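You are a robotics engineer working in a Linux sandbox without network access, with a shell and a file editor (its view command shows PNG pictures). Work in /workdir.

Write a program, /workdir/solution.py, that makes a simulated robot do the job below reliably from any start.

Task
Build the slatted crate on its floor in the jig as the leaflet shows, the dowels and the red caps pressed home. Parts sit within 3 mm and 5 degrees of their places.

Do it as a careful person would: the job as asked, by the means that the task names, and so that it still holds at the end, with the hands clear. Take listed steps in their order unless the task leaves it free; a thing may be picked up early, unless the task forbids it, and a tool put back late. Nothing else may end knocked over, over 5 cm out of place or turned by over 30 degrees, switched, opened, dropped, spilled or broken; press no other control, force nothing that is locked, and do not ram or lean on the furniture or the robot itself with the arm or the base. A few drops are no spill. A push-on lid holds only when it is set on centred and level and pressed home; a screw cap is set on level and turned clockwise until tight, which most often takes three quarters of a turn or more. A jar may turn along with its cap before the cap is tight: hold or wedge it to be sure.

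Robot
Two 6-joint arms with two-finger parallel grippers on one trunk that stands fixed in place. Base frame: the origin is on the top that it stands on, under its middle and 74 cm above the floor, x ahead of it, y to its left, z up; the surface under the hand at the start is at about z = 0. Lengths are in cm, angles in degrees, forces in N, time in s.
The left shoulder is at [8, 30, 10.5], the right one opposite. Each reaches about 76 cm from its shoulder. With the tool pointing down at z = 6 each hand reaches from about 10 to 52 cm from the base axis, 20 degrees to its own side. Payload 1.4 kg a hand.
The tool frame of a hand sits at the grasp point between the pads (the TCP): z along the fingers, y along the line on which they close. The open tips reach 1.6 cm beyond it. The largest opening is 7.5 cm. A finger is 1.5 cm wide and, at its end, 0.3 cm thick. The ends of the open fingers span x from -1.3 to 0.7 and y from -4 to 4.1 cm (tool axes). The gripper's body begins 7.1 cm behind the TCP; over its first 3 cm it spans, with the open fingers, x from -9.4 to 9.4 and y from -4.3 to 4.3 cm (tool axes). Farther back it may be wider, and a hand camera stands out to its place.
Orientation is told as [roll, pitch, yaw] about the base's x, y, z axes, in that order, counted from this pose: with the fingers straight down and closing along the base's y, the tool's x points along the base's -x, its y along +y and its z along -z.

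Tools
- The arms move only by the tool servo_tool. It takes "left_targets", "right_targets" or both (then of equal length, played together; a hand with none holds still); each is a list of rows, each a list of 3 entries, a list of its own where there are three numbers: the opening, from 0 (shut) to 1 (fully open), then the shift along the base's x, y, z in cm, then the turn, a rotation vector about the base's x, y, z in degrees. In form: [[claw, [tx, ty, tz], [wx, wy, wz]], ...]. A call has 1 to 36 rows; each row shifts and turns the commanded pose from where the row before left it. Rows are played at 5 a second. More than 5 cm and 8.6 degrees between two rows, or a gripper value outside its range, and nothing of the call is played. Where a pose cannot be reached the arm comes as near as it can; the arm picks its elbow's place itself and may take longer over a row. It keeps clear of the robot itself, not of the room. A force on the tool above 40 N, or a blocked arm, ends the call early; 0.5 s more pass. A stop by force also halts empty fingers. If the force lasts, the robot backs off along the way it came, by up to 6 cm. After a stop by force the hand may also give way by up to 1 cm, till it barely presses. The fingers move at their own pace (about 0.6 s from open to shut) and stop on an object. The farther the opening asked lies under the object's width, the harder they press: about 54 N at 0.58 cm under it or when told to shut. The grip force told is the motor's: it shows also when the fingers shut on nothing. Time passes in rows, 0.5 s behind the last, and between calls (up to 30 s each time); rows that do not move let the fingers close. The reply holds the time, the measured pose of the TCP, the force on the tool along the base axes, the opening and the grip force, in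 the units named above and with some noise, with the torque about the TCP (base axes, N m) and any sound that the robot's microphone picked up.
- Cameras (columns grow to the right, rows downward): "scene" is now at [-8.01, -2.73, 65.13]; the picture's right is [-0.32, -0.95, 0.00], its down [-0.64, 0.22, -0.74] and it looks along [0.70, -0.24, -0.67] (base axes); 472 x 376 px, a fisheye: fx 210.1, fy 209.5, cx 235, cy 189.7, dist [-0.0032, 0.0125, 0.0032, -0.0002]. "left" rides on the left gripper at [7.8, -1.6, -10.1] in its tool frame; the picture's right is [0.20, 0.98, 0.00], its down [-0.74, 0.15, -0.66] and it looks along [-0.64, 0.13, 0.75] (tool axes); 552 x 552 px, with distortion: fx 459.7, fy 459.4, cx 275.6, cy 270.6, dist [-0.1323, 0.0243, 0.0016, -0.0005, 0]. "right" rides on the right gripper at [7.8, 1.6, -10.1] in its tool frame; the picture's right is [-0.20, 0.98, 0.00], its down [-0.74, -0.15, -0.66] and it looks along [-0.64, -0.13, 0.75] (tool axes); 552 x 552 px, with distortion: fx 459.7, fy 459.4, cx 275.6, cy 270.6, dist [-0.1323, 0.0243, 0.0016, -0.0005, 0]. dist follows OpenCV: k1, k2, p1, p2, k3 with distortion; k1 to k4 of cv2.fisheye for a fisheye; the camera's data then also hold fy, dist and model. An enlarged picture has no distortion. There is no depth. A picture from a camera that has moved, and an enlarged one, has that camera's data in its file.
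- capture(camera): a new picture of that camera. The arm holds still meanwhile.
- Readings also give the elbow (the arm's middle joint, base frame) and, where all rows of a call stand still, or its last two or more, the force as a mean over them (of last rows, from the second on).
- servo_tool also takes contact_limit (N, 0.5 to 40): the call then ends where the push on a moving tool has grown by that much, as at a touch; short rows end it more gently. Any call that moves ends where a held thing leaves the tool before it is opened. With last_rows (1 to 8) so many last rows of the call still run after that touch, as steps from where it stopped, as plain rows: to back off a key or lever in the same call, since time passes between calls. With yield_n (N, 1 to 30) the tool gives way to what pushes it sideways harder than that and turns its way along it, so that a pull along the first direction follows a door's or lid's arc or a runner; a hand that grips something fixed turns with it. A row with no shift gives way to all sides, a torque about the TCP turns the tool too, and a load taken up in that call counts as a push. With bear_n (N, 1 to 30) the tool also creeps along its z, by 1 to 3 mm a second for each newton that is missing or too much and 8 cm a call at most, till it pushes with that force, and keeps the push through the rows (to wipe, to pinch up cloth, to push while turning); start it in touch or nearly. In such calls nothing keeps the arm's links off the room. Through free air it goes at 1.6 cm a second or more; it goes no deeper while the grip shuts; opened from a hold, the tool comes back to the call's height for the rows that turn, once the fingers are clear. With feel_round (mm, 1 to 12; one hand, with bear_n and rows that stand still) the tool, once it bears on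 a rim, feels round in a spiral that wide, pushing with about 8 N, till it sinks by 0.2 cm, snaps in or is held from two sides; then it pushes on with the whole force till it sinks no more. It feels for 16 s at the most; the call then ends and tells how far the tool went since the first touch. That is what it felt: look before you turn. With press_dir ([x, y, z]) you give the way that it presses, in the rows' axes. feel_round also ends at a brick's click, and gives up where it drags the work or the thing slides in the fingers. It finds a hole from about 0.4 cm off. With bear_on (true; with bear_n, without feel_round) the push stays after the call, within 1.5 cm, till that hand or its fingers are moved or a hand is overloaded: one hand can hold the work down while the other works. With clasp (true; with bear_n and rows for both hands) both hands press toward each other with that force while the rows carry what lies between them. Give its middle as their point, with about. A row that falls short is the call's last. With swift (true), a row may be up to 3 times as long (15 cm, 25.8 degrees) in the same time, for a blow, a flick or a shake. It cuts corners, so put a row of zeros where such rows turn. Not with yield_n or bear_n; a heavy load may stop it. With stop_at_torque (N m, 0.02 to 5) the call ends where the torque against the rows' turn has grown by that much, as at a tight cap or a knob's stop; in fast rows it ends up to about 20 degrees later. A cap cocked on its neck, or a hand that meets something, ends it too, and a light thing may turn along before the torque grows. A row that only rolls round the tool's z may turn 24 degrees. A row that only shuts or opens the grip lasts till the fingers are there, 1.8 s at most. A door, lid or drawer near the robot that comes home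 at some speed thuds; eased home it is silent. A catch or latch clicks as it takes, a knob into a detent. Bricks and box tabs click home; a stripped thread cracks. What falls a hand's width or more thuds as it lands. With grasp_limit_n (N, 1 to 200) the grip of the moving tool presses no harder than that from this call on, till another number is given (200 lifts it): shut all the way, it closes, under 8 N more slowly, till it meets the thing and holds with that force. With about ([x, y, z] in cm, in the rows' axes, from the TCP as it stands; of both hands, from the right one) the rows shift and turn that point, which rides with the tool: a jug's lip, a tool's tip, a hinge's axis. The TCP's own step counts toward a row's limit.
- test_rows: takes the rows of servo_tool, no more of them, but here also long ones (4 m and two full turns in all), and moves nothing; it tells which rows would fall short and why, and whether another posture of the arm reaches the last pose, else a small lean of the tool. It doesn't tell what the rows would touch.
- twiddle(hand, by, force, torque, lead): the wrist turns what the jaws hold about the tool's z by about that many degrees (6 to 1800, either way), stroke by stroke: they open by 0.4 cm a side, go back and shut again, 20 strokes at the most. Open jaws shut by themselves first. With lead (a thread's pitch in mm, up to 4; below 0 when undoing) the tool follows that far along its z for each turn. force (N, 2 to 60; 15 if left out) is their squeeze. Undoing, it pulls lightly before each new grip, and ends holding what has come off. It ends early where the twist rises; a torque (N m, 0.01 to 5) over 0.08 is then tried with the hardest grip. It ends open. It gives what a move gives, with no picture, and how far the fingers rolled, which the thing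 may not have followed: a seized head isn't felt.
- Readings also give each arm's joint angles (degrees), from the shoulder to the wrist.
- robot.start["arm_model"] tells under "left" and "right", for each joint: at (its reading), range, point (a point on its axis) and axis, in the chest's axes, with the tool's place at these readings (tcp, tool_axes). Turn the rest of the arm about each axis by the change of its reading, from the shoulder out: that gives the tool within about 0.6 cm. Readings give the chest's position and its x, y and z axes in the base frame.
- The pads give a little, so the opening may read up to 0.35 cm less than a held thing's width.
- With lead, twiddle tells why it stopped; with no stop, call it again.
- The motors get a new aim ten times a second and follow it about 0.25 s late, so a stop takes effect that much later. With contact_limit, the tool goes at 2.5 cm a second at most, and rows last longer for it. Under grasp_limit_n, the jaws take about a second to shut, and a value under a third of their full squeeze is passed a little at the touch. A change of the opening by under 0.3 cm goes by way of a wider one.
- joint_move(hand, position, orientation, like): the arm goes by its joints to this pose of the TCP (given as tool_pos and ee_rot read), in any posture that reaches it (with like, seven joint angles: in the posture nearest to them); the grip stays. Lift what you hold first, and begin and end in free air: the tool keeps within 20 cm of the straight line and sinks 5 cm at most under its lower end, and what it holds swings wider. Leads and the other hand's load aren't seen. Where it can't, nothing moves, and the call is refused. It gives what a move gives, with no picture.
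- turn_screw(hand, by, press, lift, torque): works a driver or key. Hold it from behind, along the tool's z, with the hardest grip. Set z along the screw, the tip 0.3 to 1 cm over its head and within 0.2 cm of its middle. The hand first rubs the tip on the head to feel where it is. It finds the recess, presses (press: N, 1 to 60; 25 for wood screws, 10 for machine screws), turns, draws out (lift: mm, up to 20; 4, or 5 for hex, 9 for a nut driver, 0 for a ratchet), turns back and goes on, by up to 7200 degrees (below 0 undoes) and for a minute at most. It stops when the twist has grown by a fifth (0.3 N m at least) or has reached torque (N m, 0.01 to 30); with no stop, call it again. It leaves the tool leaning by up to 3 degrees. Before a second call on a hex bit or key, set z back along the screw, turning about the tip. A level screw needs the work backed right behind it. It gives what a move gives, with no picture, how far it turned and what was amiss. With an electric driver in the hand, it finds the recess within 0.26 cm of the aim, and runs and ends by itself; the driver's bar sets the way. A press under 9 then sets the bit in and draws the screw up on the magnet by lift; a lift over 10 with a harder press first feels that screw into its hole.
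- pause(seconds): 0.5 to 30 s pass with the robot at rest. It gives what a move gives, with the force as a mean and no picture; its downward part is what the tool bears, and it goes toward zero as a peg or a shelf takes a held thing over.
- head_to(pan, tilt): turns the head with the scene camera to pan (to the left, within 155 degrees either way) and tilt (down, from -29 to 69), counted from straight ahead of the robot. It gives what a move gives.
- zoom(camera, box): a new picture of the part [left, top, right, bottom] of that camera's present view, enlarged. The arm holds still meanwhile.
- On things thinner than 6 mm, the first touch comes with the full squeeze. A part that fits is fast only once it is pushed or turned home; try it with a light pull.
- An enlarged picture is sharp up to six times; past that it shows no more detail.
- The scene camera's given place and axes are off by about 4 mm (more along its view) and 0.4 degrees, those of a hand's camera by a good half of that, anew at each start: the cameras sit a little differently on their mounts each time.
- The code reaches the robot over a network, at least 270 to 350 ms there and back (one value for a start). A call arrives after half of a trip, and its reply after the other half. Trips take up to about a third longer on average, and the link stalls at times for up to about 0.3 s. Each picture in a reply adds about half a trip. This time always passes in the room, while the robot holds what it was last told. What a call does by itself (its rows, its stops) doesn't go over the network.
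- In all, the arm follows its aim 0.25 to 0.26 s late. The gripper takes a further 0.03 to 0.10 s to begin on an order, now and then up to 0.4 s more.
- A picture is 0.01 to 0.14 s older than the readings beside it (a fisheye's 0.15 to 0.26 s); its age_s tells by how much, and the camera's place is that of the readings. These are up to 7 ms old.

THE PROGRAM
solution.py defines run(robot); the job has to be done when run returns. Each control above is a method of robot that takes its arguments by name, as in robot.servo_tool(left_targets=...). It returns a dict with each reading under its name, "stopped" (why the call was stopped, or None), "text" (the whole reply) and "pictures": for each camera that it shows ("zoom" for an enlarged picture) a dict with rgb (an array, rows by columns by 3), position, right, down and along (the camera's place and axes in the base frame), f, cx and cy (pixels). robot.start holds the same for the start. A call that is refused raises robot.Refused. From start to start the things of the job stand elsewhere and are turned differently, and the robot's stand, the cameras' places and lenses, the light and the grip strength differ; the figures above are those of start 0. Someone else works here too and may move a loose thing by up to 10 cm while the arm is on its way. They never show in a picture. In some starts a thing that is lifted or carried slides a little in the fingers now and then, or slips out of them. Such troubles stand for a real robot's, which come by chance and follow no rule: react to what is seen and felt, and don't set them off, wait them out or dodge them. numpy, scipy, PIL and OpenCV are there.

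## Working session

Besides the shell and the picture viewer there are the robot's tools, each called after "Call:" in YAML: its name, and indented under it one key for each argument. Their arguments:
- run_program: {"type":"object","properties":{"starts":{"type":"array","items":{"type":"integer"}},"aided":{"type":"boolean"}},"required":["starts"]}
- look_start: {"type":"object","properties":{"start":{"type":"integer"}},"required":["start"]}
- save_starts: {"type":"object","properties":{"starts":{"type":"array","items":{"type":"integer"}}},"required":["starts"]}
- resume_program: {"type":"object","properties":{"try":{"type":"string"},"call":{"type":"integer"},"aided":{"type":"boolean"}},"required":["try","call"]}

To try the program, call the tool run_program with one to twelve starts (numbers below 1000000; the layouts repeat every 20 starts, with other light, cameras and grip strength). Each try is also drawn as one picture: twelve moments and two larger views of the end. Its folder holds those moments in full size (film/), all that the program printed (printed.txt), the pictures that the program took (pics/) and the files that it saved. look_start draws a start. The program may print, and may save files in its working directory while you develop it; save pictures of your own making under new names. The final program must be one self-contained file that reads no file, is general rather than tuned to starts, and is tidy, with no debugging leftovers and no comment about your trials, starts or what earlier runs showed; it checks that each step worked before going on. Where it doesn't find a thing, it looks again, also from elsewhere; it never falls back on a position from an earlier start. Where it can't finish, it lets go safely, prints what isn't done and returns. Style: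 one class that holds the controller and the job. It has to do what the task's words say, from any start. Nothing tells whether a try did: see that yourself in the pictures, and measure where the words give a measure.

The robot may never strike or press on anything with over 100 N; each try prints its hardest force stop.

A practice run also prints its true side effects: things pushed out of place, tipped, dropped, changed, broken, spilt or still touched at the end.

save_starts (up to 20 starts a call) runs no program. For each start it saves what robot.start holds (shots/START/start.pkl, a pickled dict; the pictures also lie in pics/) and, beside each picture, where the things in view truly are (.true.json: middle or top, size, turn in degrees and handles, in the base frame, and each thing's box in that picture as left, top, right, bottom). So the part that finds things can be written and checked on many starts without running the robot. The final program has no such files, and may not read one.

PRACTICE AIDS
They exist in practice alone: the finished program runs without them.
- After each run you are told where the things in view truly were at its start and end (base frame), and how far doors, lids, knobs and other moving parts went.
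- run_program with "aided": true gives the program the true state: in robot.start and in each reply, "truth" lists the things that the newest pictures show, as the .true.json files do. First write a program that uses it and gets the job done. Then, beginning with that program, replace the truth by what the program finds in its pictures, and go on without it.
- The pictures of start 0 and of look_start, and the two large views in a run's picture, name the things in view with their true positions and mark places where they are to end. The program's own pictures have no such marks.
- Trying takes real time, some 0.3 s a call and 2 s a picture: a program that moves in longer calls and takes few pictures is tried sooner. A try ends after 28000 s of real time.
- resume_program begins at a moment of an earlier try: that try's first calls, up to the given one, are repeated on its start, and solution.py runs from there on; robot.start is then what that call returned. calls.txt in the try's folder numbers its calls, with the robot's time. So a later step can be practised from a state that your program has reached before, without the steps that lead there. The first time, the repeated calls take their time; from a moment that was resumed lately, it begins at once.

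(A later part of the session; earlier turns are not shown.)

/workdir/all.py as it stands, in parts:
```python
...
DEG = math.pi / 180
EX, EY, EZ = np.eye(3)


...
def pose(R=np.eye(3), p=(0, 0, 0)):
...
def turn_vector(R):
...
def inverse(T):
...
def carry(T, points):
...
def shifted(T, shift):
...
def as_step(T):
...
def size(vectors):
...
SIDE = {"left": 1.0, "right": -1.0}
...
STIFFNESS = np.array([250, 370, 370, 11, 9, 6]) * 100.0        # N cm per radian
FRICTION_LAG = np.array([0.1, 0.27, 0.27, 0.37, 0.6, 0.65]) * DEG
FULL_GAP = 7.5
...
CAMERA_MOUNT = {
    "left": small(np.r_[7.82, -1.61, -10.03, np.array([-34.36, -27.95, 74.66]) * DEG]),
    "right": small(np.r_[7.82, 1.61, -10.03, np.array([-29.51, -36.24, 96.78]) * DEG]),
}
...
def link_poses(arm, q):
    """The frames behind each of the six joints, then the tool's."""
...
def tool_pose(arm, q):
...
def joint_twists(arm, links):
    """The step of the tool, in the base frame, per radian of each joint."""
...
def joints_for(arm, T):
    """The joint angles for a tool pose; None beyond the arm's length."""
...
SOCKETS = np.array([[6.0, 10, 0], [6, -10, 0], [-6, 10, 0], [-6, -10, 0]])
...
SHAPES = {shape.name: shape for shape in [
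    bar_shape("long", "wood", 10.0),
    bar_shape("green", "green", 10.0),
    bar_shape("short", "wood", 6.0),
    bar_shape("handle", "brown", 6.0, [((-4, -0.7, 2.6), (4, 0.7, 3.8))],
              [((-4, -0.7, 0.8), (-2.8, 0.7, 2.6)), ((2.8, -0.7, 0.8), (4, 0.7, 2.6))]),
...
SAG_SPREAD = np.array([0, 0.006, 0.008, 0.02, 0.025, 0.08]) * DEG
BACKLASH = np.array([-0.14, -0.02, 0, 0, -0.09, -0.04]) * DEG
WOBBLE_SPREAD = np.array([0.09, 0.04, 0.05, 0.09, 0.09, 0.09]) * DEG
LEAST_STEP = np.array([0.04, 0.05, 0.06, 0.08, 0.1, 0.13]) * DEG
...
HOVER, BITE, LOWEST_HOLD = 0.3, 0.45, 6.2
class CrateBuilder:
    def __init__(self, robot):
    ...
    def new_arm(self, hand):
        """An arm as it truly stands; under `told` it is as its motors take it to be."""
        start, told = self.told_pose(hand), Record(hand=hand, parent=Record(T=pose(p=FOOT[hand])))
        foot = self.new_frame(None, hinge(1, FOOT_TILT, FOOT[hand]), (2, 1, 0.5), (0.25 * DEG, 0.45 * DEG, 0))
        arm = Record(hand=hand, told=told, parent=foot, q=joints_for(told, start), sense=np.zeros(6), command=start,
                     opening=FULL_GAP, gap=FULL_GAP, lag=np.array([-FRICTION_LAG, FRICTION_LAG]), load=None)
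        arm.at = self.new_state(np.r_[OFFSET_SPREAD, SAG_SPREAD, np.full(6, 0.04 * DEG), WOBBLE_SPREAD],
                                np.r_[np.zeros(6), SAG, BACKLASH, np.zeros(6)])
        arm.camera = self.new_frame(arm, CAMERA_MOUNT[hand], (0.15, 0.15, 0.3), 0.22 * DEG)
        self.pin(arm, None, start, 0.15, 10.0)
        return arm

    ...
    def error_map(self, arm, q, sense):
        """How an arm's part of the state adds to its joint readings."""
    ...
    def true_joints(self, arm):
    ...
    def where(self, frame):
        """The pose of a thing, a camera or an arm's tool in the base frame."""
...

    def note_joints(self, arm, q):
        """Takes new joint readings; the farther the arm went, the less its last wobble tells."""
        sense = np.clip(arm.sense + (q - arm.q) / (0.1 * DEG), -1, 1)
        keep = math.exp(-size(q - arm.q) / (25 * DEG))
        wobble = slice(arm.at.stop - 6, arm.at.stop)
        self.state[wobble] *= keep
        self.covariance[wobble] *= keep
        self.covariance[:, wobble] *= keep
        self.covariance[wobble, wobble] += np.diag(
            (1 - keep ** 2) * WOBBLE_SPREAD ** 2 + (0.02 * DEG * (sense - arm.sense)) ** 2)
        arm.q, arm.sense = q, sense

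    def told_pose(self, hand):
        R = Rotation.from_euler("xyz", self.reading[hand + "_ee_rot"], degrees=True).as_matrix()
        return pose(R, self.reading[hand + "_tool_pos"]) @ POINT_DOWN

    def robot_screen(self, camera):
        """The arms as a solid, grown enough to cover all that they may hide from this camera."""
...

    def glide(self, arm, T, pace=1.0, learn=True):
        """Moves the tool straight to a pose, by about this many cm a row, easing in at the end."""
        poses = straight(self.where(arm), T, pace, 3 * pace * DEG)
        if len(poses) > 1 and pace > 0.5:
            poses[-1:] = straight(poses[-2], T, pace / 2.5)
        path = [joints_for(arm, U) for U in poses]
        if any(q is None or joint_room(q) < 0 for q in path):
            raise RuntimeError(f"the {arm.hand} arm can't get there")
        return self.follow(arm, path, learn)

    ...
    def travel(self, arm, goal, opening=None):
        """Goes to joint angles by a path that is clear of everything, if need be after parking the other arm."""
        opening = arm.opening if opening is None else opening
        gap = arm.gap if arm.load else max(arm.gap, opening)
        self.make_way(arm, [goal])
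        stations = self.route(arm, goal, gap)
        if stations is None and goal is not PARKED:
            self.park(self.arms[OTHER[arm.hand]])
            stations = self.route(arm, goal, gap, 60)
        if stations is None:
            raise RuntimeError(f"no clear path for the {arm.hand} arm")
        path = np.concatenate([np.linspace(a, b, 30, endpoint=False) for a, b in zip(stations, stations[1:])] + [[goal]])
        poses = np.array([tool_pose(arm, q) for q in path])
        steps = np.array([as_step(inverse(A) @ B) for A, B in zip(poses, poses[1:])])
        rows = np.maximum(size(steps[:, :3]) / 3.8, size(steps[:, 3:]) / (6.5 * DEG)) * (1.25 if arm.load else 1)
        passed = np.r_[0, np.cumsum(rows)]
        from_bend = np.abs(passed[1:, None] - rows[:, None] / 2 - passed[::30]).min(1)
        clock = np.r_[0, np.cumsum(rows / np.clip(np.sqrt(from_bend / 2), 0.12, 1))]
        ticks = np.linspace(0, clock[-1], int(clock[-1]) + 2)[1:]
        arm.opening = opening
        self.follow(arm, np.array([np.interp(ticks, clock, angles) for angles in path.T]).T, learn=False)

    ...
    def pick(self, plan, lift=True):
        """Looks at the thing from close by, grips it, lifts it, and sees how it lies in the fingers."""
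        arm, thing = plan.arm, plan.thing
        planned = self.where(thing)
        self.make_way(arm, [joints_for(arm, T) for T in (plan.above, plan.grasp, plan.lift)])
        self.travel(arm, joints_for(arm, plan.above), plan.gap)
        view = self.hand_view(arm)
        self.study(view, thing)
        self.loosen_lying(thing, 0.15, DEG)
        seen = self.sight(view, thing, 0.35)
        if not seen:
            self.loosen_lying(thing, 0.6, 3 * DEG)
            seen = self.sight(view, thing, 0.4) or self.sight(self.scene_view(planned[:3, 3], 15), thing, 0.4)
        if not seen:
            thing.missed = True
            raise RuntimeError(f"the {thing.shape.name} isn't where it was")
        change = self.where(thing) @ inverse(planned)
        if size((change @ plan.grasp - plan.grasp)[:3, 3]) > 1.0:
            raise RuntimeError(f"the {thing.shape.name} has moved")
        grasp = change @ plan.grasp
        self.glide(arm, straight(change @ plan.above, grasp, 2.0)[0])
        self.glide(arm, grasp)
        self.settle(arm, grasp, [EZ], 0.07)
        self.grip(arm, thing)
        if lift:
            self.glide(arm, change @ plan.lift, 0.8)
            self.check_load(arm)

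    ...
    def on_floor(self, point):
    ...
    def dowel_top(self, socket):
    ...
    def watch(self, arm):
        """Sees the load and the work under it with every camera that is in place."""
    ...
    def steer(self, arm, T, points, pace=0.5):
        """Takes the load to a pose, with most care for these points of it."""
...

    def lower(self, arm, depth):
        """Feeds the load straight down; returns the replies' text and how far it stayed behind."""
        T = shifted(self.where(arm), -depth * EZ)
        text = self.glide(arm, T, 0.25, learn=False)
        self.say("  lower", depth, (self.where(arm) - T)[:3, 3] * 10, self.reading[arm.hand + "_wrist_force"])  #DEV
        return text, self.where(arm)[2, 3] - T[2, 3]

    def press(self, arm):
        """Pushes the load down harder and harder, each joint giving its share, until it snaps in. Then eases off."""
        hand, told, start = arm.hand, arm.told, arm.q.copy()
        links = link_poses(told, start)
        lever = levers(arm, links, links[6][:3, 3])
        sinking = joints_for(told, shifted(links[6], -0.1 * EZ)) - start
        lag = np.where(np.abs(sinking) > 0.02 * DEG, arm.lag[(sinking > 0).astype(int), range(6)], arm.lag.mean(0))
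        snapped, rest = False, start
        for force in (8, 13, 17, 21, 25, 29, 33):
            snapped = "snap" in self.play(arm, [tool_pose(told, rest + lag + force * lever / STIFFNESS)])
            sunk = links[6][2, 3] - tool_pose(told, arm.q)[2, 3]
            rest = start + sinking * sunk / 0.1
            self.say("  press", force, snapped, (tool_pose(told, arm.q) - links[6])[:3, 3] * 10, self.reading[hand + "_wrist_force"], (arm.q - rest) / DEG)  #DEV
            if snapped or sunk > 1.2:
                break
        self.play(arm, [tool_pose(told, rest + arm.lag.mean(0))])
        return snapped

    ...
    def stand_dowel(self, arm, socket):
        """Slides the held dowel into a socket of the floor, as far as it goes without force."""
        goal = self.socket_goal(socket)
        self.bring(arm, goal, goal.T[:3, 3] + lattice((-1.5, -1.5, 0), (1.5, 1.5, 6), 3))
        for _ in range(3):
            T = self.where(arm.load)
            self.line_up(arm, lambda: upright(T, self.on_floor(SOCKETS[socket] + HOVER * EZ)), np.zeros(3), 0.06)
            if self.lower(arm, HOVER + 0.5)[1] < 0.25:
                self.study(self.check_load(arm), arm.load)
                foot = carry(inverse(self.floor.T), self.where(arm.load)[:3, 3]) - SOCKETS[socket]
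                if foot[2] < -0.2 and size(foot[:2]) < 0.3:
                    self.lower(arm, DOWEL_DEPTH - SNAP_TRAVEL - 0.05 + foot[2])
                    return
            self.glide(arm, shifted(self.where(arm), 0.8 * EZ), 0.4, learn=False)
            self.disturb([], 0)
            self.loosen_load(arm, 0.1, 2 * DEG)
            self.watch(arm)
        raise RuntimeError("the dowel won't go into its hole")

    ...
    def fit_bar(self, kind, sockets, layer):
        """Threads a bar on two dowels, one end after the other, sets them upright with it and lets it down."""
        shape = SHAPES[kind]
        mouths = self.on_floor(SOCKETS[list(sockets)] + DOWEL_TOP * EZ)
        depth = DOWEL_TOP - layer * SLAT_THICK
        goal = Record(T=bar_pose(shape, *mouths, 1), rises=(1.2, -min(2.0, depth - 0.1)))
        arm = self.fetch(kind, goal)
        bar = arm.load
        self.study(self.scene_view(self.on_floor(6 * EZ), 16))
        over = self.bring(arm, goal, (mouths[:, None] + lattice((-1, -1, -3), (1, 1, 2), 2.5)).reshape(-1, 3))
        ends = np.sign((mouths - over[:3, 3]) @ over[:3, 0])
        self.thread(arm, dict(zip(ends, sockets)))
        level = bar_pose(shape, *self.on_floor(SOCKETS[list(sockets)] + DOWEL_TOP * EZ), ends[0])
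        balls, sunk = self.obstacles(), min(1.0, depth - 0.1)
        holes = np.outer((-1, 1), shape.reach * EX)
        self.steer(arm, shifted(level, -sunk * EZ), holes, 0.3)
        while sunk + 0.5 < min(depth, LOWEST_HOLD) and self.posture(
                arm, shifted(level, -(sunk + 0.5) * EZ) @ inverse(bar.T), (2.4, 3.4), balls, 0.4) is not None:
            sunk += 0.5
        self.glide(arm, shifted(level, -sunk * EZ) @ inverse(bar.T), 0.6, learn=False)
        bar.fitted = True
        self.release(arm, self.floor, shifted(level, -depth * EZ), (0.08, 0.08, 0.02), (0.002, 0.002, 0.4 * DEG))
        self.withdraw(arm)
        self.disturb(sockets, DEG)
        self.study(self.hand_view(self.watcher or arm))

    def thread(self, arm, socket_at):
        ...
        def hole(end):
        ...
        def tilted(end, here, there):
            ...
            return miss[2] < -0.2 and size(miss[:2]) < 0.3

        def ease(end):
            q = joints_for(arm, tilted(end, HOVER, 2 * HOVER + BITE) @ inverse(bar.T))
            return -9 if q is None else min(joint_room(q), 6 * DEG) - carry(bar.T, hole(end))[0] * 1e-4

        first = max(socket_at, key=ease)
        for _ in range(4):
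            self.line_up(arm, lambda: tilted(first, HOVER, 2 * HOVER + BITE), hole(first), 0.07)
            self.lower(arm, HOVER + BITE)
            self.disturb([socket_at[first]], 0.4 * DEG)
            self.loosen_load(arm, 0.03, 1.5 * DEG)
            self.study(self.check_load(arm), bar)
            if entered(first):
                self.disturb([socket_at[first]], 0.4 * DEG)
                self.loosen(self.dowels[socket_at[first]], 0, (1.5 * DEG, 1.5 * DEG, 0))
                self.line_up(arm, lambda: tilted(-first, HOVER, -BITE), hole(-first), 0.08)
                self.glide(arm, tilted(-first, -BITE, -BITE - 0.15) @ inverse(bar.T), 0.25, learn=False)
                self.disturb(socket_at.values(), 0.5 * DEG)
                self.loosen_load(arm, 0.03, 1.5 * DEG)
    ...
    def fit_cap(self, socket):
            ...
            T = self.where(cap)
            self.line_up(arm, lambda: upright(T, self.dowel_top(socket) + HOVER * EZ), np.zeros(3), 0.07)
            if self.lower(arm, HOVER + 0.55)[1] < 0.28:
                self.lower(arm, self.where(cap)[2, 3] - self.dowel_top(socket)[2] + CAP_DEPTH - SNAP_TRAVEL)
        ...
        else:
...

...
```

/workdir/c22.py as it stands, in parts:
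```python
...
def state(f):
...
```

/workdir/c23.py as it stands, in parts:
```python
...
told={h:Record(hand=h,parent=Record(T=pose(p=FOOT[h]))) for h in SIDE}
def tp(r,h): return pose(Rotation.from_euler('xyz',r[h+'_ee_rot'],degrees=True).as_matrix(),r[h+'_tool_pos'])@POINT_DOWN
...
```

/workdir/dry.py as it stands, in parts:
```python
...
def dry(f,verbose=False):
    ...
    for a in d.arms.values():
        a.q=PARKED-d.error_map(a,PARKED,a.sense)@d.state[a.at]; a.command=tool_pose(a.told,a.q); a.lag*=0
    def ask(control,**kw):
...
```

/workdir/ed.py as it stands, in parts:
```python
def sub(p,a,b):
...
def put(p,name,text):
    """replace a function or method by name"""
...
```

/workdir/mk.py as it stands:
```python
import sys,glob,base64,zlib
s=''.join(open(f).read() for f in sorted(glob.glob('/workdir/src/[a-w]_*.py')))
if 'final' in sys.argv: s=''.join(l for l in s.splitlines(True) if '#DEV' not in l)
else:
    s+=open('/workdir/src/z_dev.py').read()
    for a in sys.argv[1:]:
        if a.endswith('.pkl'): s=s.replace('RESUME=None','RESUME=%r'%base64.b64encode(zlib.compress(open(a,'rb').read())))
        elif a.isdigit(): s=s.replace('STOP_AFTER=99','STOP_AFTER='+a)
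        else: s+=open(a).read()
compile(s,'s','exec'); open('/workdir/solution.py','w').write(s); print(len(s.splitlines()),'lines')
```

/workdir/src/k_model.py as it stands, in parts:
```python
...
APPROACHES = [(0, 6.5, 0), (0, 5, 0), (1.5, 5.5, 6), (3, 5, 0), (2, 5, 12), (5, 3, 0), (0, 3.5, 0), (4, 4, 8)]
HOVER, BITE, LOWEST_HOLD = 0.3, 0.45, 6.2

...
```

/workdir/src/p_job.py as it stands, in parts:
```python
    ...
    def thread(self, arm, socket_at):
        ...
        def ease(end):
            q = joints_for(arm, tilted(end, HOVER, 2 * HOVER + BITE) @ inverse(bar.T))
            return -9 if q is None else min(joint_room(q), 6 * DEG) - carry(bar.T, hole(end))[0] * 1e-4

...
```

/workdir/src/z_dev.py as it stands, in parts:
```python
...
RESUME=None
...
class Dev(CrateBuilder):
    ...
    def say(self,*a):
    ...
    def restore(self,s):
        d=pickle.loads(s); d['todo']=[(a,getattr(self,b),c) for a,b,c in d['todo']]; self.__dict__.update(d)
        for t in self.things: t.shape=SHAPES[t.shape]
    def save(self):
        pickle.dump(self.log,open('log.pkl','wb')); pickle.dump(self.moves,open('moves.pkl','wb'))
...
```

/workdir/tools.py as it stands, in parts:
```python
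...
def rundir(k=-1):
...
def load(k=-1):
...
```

```bash
cd /workdir
cat > c24.py <<'E'
from lib2 import *
for s in sys.argv[1:]:
  M=pickle.load(open(rundir(s)+'/moves.pkl','rb'))
  for h in SIDE:
    m=[x for x in M if x[0]==h]; o=[]
    for j in range(6):
        E=np.array([((b[7][j]-a[7][j])/DEG,(b[6][j]-b[7][j])/DEG) for a,b in zip(m,m[1:]) if b[1]>4])
        up,dn=E[E[:,0]>1,1],E[E[:,0]<-1,1]; mad=lambda x:1.48*np.median(abs(x-np.median(x)))
        o.append(f'{np.median(dn):5.2f}({mad(dn):.2f}) {np.median(up):5.2f}({mad(up):.2f})')
    print(s,h[0],len(m),' | '.join(o))
E
python c24.py 013_start0 013_start2 013_start6
```

```text
013_start0 l 15 -0.11(0.16)  0.04(0.09) | -0.11(0.15)  0.05(0.32) |  0.32(0.53)  0.27(0.25) | -0.49(0.26) -0.08(0.36) | -0.47(0.19)  0.25(0.07) | -0.77(0.30)  0.76(0.03)
013_start0 r 128 -0.21(0.13)  0.09(0.07) | -0.20(0.18) -0.08(0.26) |  0.14(0.20)  0.26(0.23) | -0.66(0.20)  0.20(0.35) | -0.37(0.33)  0.33(0.34) | -0.58(0.19)  0.45(0.22)
013_start2 l 16 -0.15(0.31) -0.02(0.17) | -0.16(0.11)  0.44(0.54) | -0.37(0.45) -0.08(0.26) | -0.22(1.00)  0.16(1.35) | -0.64(0.22)  0.25(0.19) | -0.81(0.14)  0.68(0.47)
013_start2 r 129 -0.01(0.15)  0.10(0.07) | -0.11(0.33)  0.31(0.67) | -0.30(1.16) -0.10(0.26) | -0.39(0.33)  0.21(0.41) | -0.43(0.28)  0.27(0.19) | -0.54(0.37)  0.34(0.37)
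013_start6 l 76 -0.18(0.19)  0.02(0.02) | -0.17(0.18)  0.12(0.18) | -0.28(0.35)  0.22(0.16) | -0.59(0.53)  0.60(0.38) | -0.44(0.25)  0.55(0.15) | -0.75(0.11)  0.69(0.23)
013_start6 r 61  0.03(0.05)  0.01(0.09) | -0.07(0.27)  0.34(0.34) | -0.44(0.39) -0.03(0.24) | -0.44(0.38)  0.54(0.46) | -0.45(0.26)  0.57(0.07) | -0.75(0.21)  0.73(0.29)
```

```bash
cd /workdir && cat > c25.py <<'E'
from c23 import *
L=pickle.load(open(rundir(sys.argv[1])+'/log.pkl','rb')); a,b=int(sys.argv[2]),int(sys.argv[3]); h='right'; H=[]
for n,name,kw,r,_ in L[a:b]:
    if name=='servo_tool' and 'right_targets' in kw: H.append(joints_for(told[h],tp(r,h))[0]/DEG)
    if h in r['pictures']:
        p=r['pictures'][h]; T=pose(np.array([p['right'],p['down'],p['along']]).T,p['position'])@inverse(CAMERA_MOUNT[h])
        C=[carry(inverse(T),x['centre']) for x in r['truth'] if x['name']=='corner dowel']
        if C and size(min(C,key=size))<4: print(n,min(C,key=size)*10,np.array(H+[joints_for(told[h],T)[0]/DEG])); H=[]
print([x for x in r.get('truth',[]) if x['name']=='corner dowel'][:1])
E
python c25.py 013_start2 200 302; python c25.py 013_start0 255 316
```

```text
200 [10.74  2.31 20.03] [-48.52]
206 [ 4.09 -8.39 19.65] [40.43 40.42]
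214 [ 3.4  -8.   19.75] [40.63 40.23 40.48 40.22 40.44 40.37]
222 [ 3.28 -6.73 19.51] [40.44 40.63 40.38 40.34 40.09 40.03]
230 [ 4.13 -8.81 19.45] [40.25 40.18 40.43 40.36 40.44 40.42]
238 [ 3.38 -6.43 19.7 ] [40.56 40.27 40.11 40.62 40.37 40.21]
246 [ 3.71 -7.98 19.55] [40.11 40.46 40.25 40.03 40.36 40.29]
251 [ 3.88 -8.07 20.37] [40.52 40.34 40.26]
259 [ 4.12 -7.74 19.63] [40.44 40.49 40.32 40.48 40.51 40.41]
267 [ 3.67 -8.96 20.27] [40.49 40.66 40.41 40.23 40.67 40.62]
275 [ 3.65 -6.95 19.69] [40.25 40.5  40.26 40.49 40.44 40.39]
283 [ 3.96 -6.35 19.6 ] [39.96 40.37 40.34 40.5  40.01 39.84]
291 [ 3.85 -7.   19.05] [40.46 39.99 40.13 40.34 40.08 39.99]
299 [ 3.18 -9.06 19.5 ] [40.11 40.21 40.37 40.42 40.52 40.49]
[{'name': 'corner dowel', 'centre': [41.3, -30.0, 7.4], 'size': [1.0, 1.0, 12.4], 'yaw': -31.0, 'tilt': 0, 'foot_top_z': [1.2, 13.6]}]
255 [ 4.54  1.19 19.02] [-49.97]
258 [ 2.47 -2.94 17.27] [23.21 23.11]
264 [ 2.28 -2.01 17.62] [22.88 23.28 22.82 22.64]
269 [ 3.39 -2.56 17.7 ] [22.71 22.83 22.62]
277 [ 3.48 -3.25 17.35] [23.03 23.25 22.77 23.13 23.1  22.98]
283 [ 3.05 -3.21 17.88] [23.08 23.18 23.24 23.08]
291 [ 3.07 -3.24 17.39] [22.92 22.9  22.9  22.97 23.06 23.  ]
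296 [ 2.89 -3.16 17.55] [23.06 23.15 23.05]
304 [ 3.07 -2.12 17.47] [22.99 22.9  22.96 22.89 23.07 22.97]
312 [ 3.15 -1.77 17.61] [22.98 23.08 22.98 22.98 22.98 22.86]
[{'name': 'corner dowel', 'centre': [29.3, -20.0, 8.4], 'size': [1.0, 1.0, 12.4], 'yaw': -15.0, 'tilt': 0, 'foot_top_z': [2.3, 14.6]}]
```

```bash
cd /workdir && cat > p1.py <<'E'
from ed import *
sub('a_','FRICTION_LAG = np.array([0.1, 0.27, 0.27, 0.37, 0.6, 0.65]) * DEG','FRICTION_LAG = np.array([0.03, 0.14, 0.14, 0.36, 0.4, 0.55]) * DEG')
sub('k_','lag=np.array([-FRICTION_LAG, FRICTION_LAG])','bias=np.zeros(6)')
sub('k_','BACKLASH = np.array([-0.14,','BACKLASH = np.array([-0.16,')
put('k_','note_joints','''
    def note_joints(self, arm, q):
        """Takes new joint readings; the farther the arm went, the less its last wobble tells.

        `sense` tells where each motor stands within its gear's play, from -1 to 1.
        """
        play = np.maximum(-self.state[arm.at][12:18], 0.06 * DEG)
        sense = np.clip(arm.sense + (q - arm.q) / play, -1, 1)
        keep = math.exp(-size(q - arm.q) / (25 * DEG))
        wobble = slice(arm.at.stop - 6, arm.at.stop)
        self.state[wobble] *= keep
        self.covariance[wobble] *= keep
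        self.covariance[:, wobble] *= keep
        shaken = 0.2 * np.minimum(play, size(q - arm.q)) * (1 + np.abs(sense - arm.sense) / 2)
        self.covariance[wobble, wobble] += np.diag((1 - keep ** 2) * WOBBLE_SPREAD ** 2 + shaken ** 2)
        arm.q, arm.sense = q, sense
''')
put('l_','follow','''
    def follow(self, arm, path, learn=0.15):
        """Goes through true joint angles, one set a row, and learns this share of what the joints miss at the end.

        A moving joint is led by its play and friction. One that rests is held in the middle of both.
        """
        last, sense, commands = self.true_joints(arm), np.zeros(6), []
        for q in path:
            going = np.abs(q - last) > LEAST_STEP
            sense, last = np.where(going, np.sign(q - last), sense), np.where(going, q, last)
            aim = q - self.error_map(arm, q, sense) @ self.state[arm.at]
            commands.append(tool_pose(arm.told, aim + arm.bias + FRICTION_LAG * sense))
        text = self.play(arm, commands + 2 * commands[-1:])
        self.moves.append((arm.hand, len(path), learn, self.n, sense, aim, aim + arm.bias + FRICTION_LAG * sense, arm.q))  #DEV
        arm.bias += learn * np.abs(sense) * np.clip(aim - arm.q, -0.3 * DEG, 0.3 * DEG)
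        return text
''')
sub('l_','def glide(self, arm, T, pace=1.0, learn=True):','def glide(self, arm, T, pace=1.0, learn=0.15):')
put('l_','settle','''
    def nudge(self, arm, point, target, learn=0.3):
        """Takes a point of the tool frame to a target close by. The soft wrist rests; the stiff joints do it."""
        q = self.true_joints(arm)
        links = link_poses(arm, q)
        twists, here = joint_twists(arm, links)[:, :3], carry(links[6], point)
        step = np.r_[np.linalg.solve(twists[:3] + np.cross(twists[3:].T, here).T, target - here), 0, 0, 0]
        return self.follow(arm, np.linspace(q, q + step, int(size(target - here) / 0.3) + 2)[1:], learn)

    def settle(self, arm, point, target, tolerance=0.045):
        for _ in range(5):
            if size((target - carry(self.where(arm), point)) * [1, 1, 0.4]) < tolerance:
                break
            self.nudge(arm, point, target)
''')
sub('l_','for angles in path.T]).T, learn=False)','for angles in path.T]).T)')
sub('n_','self.settle(arm, grasp, [EZ], 0.07)','self.settle(arm, EZ, carry(grasp, EZ), 0.08)')
put('p_','steer','')
put('p_','line_up','''
    def line_up(self, arm, wanted, point):
        """Steers and watches in turn until the load has the pose wanted(), with most care for one point of it."""
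        load = arm.load
        for attempt in range(6):
            step = as_step(inverse(self.where(load)) @ wanted())
            if size(step[:3]) > 0.5 or size(step[3:]) > 1.3 * DEG:
                self.glide(arm, wanted() @ inverse(load.T), 0.5)
            self.settle(arm, carry(load.T, point), carry(wanted(), point))
            self.say("  settled", (carry(self.where(load), point) - carry(wanted(), point)) * 10)  #DEV
            self.watch(arm)
            miss = carry(self.where(load), point) - carry(wanted(), point)
            tilt = turn_vector((inverse(self.where(load)) @ wanted())[:3, :3])
            self.say("  line_up", miss * 10, tilt / DEG)  #DEV
            if size(miss * [1, 1, 0.4]) < 0.09 + 0.01 * attempt and size(tilt) < 1.7 * DEG:
                self.settle(arm, carry(load.T, point), carry(wanted(), point), 0.06)
                return
        raise RuntimeError(f"the {load.shape.name} won't line up")

    def feed(self, arm, point, target):
        """Feeds a point of the load down to a target just below; True if nothing held it back."""
        grasped, before = carry(arm.load.T, point), self.reading[arm.hand + "_wrist_force"][2]
        self.nudge(arm, grasped, target, 0)
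        behind = carry(self.where(arm), grasped) - target
        self.say("  feed", behind * 10, before, self.reading[arm.hand + "_wrist_force"])  #DEV
        return behind[2] < 0.25
''')
put('p_','lower','''
    def lower(self, arm, depth):
        """Feeds the load straight down; returns how far it stayed behind."""
        T = shifted(self.where(arm), -depth * EZ)
        self.glide(arm, T, 0.25, 0)
        self.say("  lower", round(depth, 2), (self.where(arm) - T)[:3, 3] * 10, self.reading[arm.hand + "_wrist_force"])  #DEV
        return self.where(arm)[2, 3] - T[2, 3]
''')
sub('p_','''lag = np.where(np.abs(sinking) > 0.02 * DEG, arm.lag[(sinking > 0).astype(int), range(6)], arm.lag.mean(0))''','''lag = arm.bias + FRICTION_LAG * np.clip(sinking / (0.1 * DEG), -1, 1)''')
sub('p_','rest + arm.lag.mean(0)','rest + arm.bias')
sub('p_','(8, 13, 17, 21, 25, 29, 33)','(12, 17, 21, 25, 29, 33)')
sub('p_','''np.zeros(3), 0.06)
            if self.lower(arm, HOVER + 0.5)[1] < 0.25:''','''ORIGIN)
            if self.feed(arm, ORIGIN, self.on_floor(SOCKETS[socket] - 0.5 * EZ)):''')
sub('a_','EX, EY, EZ = np.eye(3)','EX, EY, EZ = np.eye(3)\nORIGIN = np.zeros(3)')
sub('p_','''        holes = np.outer((-1, 1), shape.reach * EX)
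        self.steer(arm, shifted(level, -sunk * EZ), holes, 0.3)
''','''        self.glide(arm, shifted(level, -sunk * EZ) @ inverse(bar.T), 0.3, 0)
''')
sub('p_','''hole(first), 0.07)
            self.lower(arm, HOVER + BITE)''','''hole(first))
            self.feed(arm, hole(first), self.dowel_top(socket_at[first]) - BITE * EZ)''')
sub('p_','''hole(-first), 0.08)
                self.glide(arm, tilted(-first, -BITE, -BITE - 0.15) @ inverse(bar.T), 0.25, learn=False)''','''hole(-first))
                self.feed(arm, hole(-first), self.dowel_top(socket_at[-first]) - BITE * EZ)''')
sub('p_','''np.zeros(3), 0.07)
            if self.lower(arm, HOVER + 0.55)[1] < 0.28:''','''ORIGIN)
            if self.feed(arm, ORIGIN, self.dowel_top(socket) - 0.55 * EZ):''')
import glob
for f in glob.glob('src/*.py'):
    s=open(f).read(); open(f,'w').write(s.replace('learn=False','learn=0'))
sub('z_',"        for t in self.things: t.shape=SHAPES[t.shape]","        for t in self.things: t.shape=SHAPES[t.shape]\n        for a in self.arms.values(): a.__dict__.setdefault('bias',np.zeros(6))")
E
python p1.py && sed -i 's/a.lag\*=0/a.bias*=0/' dry.py && grep -n "lag" src/*.py | cut -c1-120; python mk.py 8 runs/013_start0/state244.pkl
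```

```text
src/p_job.py:82:        lag = arm.bias + FRICTION_LAG * np.clip(sinking / (0.1 * DEG), -1, 1)
src/p_job.py:85:            snapped = "snap" in self.play(arm, [tool_pose(told, rest + lag + force * lever / STIFFNESS)]
2166 lines
```

```bash
cd /workdir && sed -i 's/HOVER, BITE, LOWEST_HOLD = 0.3, 0.45, 6.2/HOVER, BITE, RAISED, LOWEST_HOLD = 0.27, 0.42, 1.2, 6.2/' src/k_model.py && sed -i 's/2 \* HOVER + BITE/RAISED/' src/p_job.py && python mk.py 8 runs/013_start0/state244.pkl
```

```text
2166 lines
```

Call:
resume_program:
  try: "013_start0"
  call: 244
  aided: true

```text
start 0: the program crashed; ended at 377 s after 0 calls; force stops 0; side effects: none; picture: runs/016_start0/film.png
truly, at the start (base frame, cm): long drilled slat middle [22.9, 21.3, 0.8], turned 86.0 degrees; long drilled slat middle [38.3, 20.7, 0.8], turned -87.0 degrees; short drilled slat middle [19.4, -37.6, 0.8], turned 43.0 degrees; short drilled slat middle [61.7, -39.6, 0.8], turned -56.0 degrees; green slat middle [27.8, 20.0, 0.8], turned -90.0 degrees; green slat middle [44.9, 18.5, 0.8], turned -95.0 degrees; short drilled slat middle [14.7, -4.3, 0.8], turned 88.0 degrees; short drilled slat middle [57.6, -18.2, 0.8], turned -35.0 degrees; long drilled slat middle [49.8, 20.0, 0.8], turned -90.0 degrees; long drilled slat middle [33.3, 20.0, 0.8], turned -90.0 degrees; crate handle middle [38.6, -36.7, 2.3], turned -85.0 degrees; crate handle middle [49.9, -35.3, 2.3], turned -87.0 degrees; corner dowel middle [23.8, -51.0, 6.8], turned -90.0 degrees; dowel cap middle [20.2, -14.9, 1.1], turned -169.0 degrees; dowel cap middle [31.6, -41.8, 1.1], turned -142.0 degrees; dowel cap middle [20.3, 5.4, 1.1], turned 32.0 degrees
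truly, at the end (base frame, cm): long drilled slat middle [22.9, 21.3, 0.8], turned 86.0 degrees; long drilled slat middle [38.3, 20.7, 0.8], turned -87.0 degrees; short drilled slat middle [19.4, -37.6, 0.8], turned 43.0 degrees; short drilled slat middle [61.7, -39.6, 0.8], turned -56.0 degrees; green slat middle [27.8, 20.0, 0.8], turned -90.0 degrees; green slat middle [44.9, 18.5, 0.8], turned -95.0 degrees; short drilled slat middle [14.7, -4.3, 0.8], turned 88.0 degrees; short drilled slat middle [57.6, -18.2, 0.8], turned -35.0 degrees; long drilled slat middle [49.8, 20.0, 0.8], turned -90.0 degrees; long drilled slat middle [33.3, 20.0, 0.8], turned -90.0 degrees; crate handle middle [38.6, -36.7, 2.3], turned -85.0 degrees; crate handle middle [49.9, -35.3, 2.3], turned -87.0 degrees; corner dowel middle [23.8, -51.0, 6.8], turned -90.0 degrees; corner dowel middle [41.3, -20.0, 7.4], turned -30.0 degrees; corner dowel middle [29.3, 0.0, 7.4], turned -14.0 degrees; corner dowel middle [41.3, 0.0, 7.4], turned -14.0 degrees
Traceback (most recent call last):
  File "solution.py", line 2159, in run
    d=Dev(robot); msg='done'
  File "solution.py", line 2102, in __init__
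    self.log.append((0,'start',{},self.strip(robot.start),None)); super().__init__(robot)
                                                                  ~~~~~~~~~~~~~~~~^^^^^^^
  File "solution.py", line 915, in __init__
    self.head.wide_view = make_view(robot.start["pictures"]["scene"])
                                    ~~~~~~~~~~~~~~~~~~~~~~~^^^^^^^^^
KeyError: 'scene'
```

```bash
cd /workdir && cat > lg.sh <<'E'
# lg.sh RUN [from to] : log without views ; V=1 with views
f=$(ls -d runs/*$1)/log.txt
awk -v a=${2:-0} -v b=${3:-99999} -v V=${V:-0} '/Traceback/{tb=1} tb{ if($1=="File") printf "%s ",$NF; else if(/^[A-Z]/) print; next} $1>=a && $1<=b && (V || $2!="v")' $f | sed 's/  */ /g; s/\[ /[/g' | cut -c1-${W:-200}
E
ls runs | tail -1; sh lg.sh $(ls runs | tail -1)
```

```text
016_start0
```

```bash
cd /workdir && python - <<'E'
from ed import *
sub('z_',"None)); super().__init__(robot)","None)); self.robot=robot\n        if not RESUME: super().__init__(robot)")
E
tail -3 runs/016_start0/calls.txt | cut -c1-150; python mk.py 8 runs/013_start0/state244.pkl
```

```text
242 373.7 s servo_tool
243 376.2 s servo_tool
244 376.5 s capture
2167 lines
```

Call:
resume_program:
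  try: "013_start0"
  call: 244
  aided: true

```text
start 0: the program ran to its end; ended at 532 s after 90 calls; force stops 0; side effects: none; picture: runs/017_start0/film.png
truly, at the start (base frame, cm): long drilled slat middle [22.9, 21.3, 0.8], turned 86.0 degrees; long drilled slat middle [38.3, 20.7, 0.8], turned -87.0 degrees; short drilled slat middle [19.4, -37.6, 0.8], turned 43.0 degrees; short drilled slat middle [61.7, -39.6, 0.8], turned -56.0 degrees; green slat middle [27.8, 20.0, 0.8], turned -90.0 degrees; green slat middle [44.9, 18.5, 0.8], turned -95.0 degrees; short drilled slat middle [14.7, -4.3, 0.8], turned 88.0 degrees; short drilled slat middle [57.6, -18.2, 0.8], turned -35.0 degrees; long drilled slat middle [49.8, 20.0, 0.8], turned -90.0 degrees; long drilled slat middle [33.3, 20.0, 0.8], turned -90.0 degrees; crate handle middle [38.6, -36.7, 2.3], turned -85.0 degrees; crate handle middle [49.9, -35.3, 2.3], turned -87.0 degrees; corner dowel middle [23.8, -51.0, 6.8], turned -90.0 degrees; dowel cap middle [20.2, -14.9, 1.1], turned -169.0 degrees; dowel cap middle [31.6, -41.8, 1.1], turned -142.0 degrees; dowel cap middle [20.3, 5.4, 1.1], turned 32.0 degrees
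truly, at the end (base frame, cm): long drilled slat middle [41.3, -10.1, 3.6], turned 90.0 degrees; long drilled slat middle [38.9, 20.7, 0.8], turned -86.0 degrees; short drilled slat middle [19.4, -37.6, 0.8], turned 43.0 degrees; short drilled slat middle [61.7, -39.6, 0.8], turned -56.0 degrees; green slat middle [27.8, 20.0, 0.8], turned -90.0 degrees; green slat middle [44.9, 18.5, 0.8], turned -95.0 degrees; short drilled slat middle [14.7, -4.3, 0.8], turned 88.0 degrees; short drilled slat middle [57.6, -18.2, 0.8], turned -35.0 degrees; long drilled slat middle [49.8, 20.0, 0.8], turned -90.0 degrees; long drilled slat middle [33.3, 20.0, 0.8], turned -90.0 degrees; crate handle middle [38.6, -36.7, 2.3], turned -85.0 degrees; crate handle middle [49.9, -35.3, 2.3], turned -87.0 degrees; corner dowel middle [29.4, -20.0, 7.4], turned -15.0 degrees; corner dowel middle [41.3, -20.0, 7.4], turned -30.0 degrees; corner dowel middle [29.3, 0.0, 7.4], turned -14.0 degrees; corner dowel middle [41.3, 0.0, 7.4], turned -14.0 degrees
FAIL RuntimeError('the left arm stopped (stopped in row 10 (left hand): the held thing left the tool; the commanded pose is now the measured one)') calls 90 pics 34 real 213 cpu 5 left 15
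```

```bash
cd /workdir && ls runs | tail -1; sh lg.sh $(ls runs | tail -1)
```

```text
017_start0
0 fit_dowel (3,) === t 376.2 real 0
0 pick right dowel [23.6 -51.3 0.6] cost 0.1 gap 4.4 at [-0. 0. 8.2] pitch/roll [10.5 0.9] q [-50. 1. 111. 58. 90. -5.]
9 stand_dowel right
16 settled [0.3 -0.3 -0.1]
19 line_up [-0.4 -0.1 -0.2] [-0.1 0.3 0. ]
20 feed [0.8 0.4 0.8] 1.8 [-3.1, -0.2, 0.7]
22 lower 0.72 [0.3 0.1 2.1] [-0.2, 0.3, 8.7]
23 press 12 False [0.3 -0.4 -0.7] [0.3, 2.4, 11.1] [-0.2 0. -0. 0. -0.1 0. ]
24 press 17 False [-0.1 -0.4 -1.9] [-0.2, 2.0, 14.8] [-0.1 0. -0. 0.1 -0.1 0.1]
25 press 21 False [0.1 -0.5 -3.1] [0.2, 0.3, 18.4] [-0.2 0.1 -0.1 0.1 -0.1 0. ]
26 ! ['heard: snap']
26 press 25 True [-0.4 0.4 -6.6] [-0.3, 0.6, 14.7] [0.1 0.2 -0.2 0.2 -0.1 0.1]
35 fit_bar ('long', (0, 1), 0) === t 430.5 real 78
35 pick right long [22.9 21.2 0.8] cost 1.8 gap 4.4 at [-0.4 -0. 1.3] pitch/roll [25.1 0. ] q [71. 50. 58. 48. 83. -13.]
53 thread right
58 settled [0.2 -0.2 -0.5]
61 line_up [-0.6 -0.6 -1.1] [-0.2 0.1 0.1]
62 settled [0.1 0.2 -0.2]
65 line_up [-0.4 -0.3 -1.5] [-0.1 0.1 0.1]
67 feed [-0.8 -0.5 -1. ] -3.8 [-6.4, -2.2, -3.2]
68 entered 1.0 [-1.5 -0.9 -5.5]
71 settled [0.1 -0.1 -0.3]
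74 line_up [-0.4 -0. -0.7] [-0.1 -0.3 0.1]
75 feed [-0.9 -0.2 0.4] -1.9 [-0.2, 0.3, 0.8]
78 entered 1.0 [-0.9 -0.5 -13.8]
78 entered -1.0 [-1.1 -0.5 -4.4]
84 fit_bar ('long', (2, 3), 0) === t 517.8 real 197
84 pick left long [38.3 20.6 0.8] cost 1.8 gap 4.4 at [-0.4 0. 1.3] pitch/roll [25. -0.1] q [10. 19. 109. 48. 66. -75.]
90 ! ['stopped in row 10 (left hand): the held thing left the tool; the commanded pose is now the measured one']
run work g fit_bar fetch g pick glide follow play RuntimeError: the left arm stopped (stopped in row 10 (left hand): the held thing left the tool; the commanded pose is now the measured one)
```

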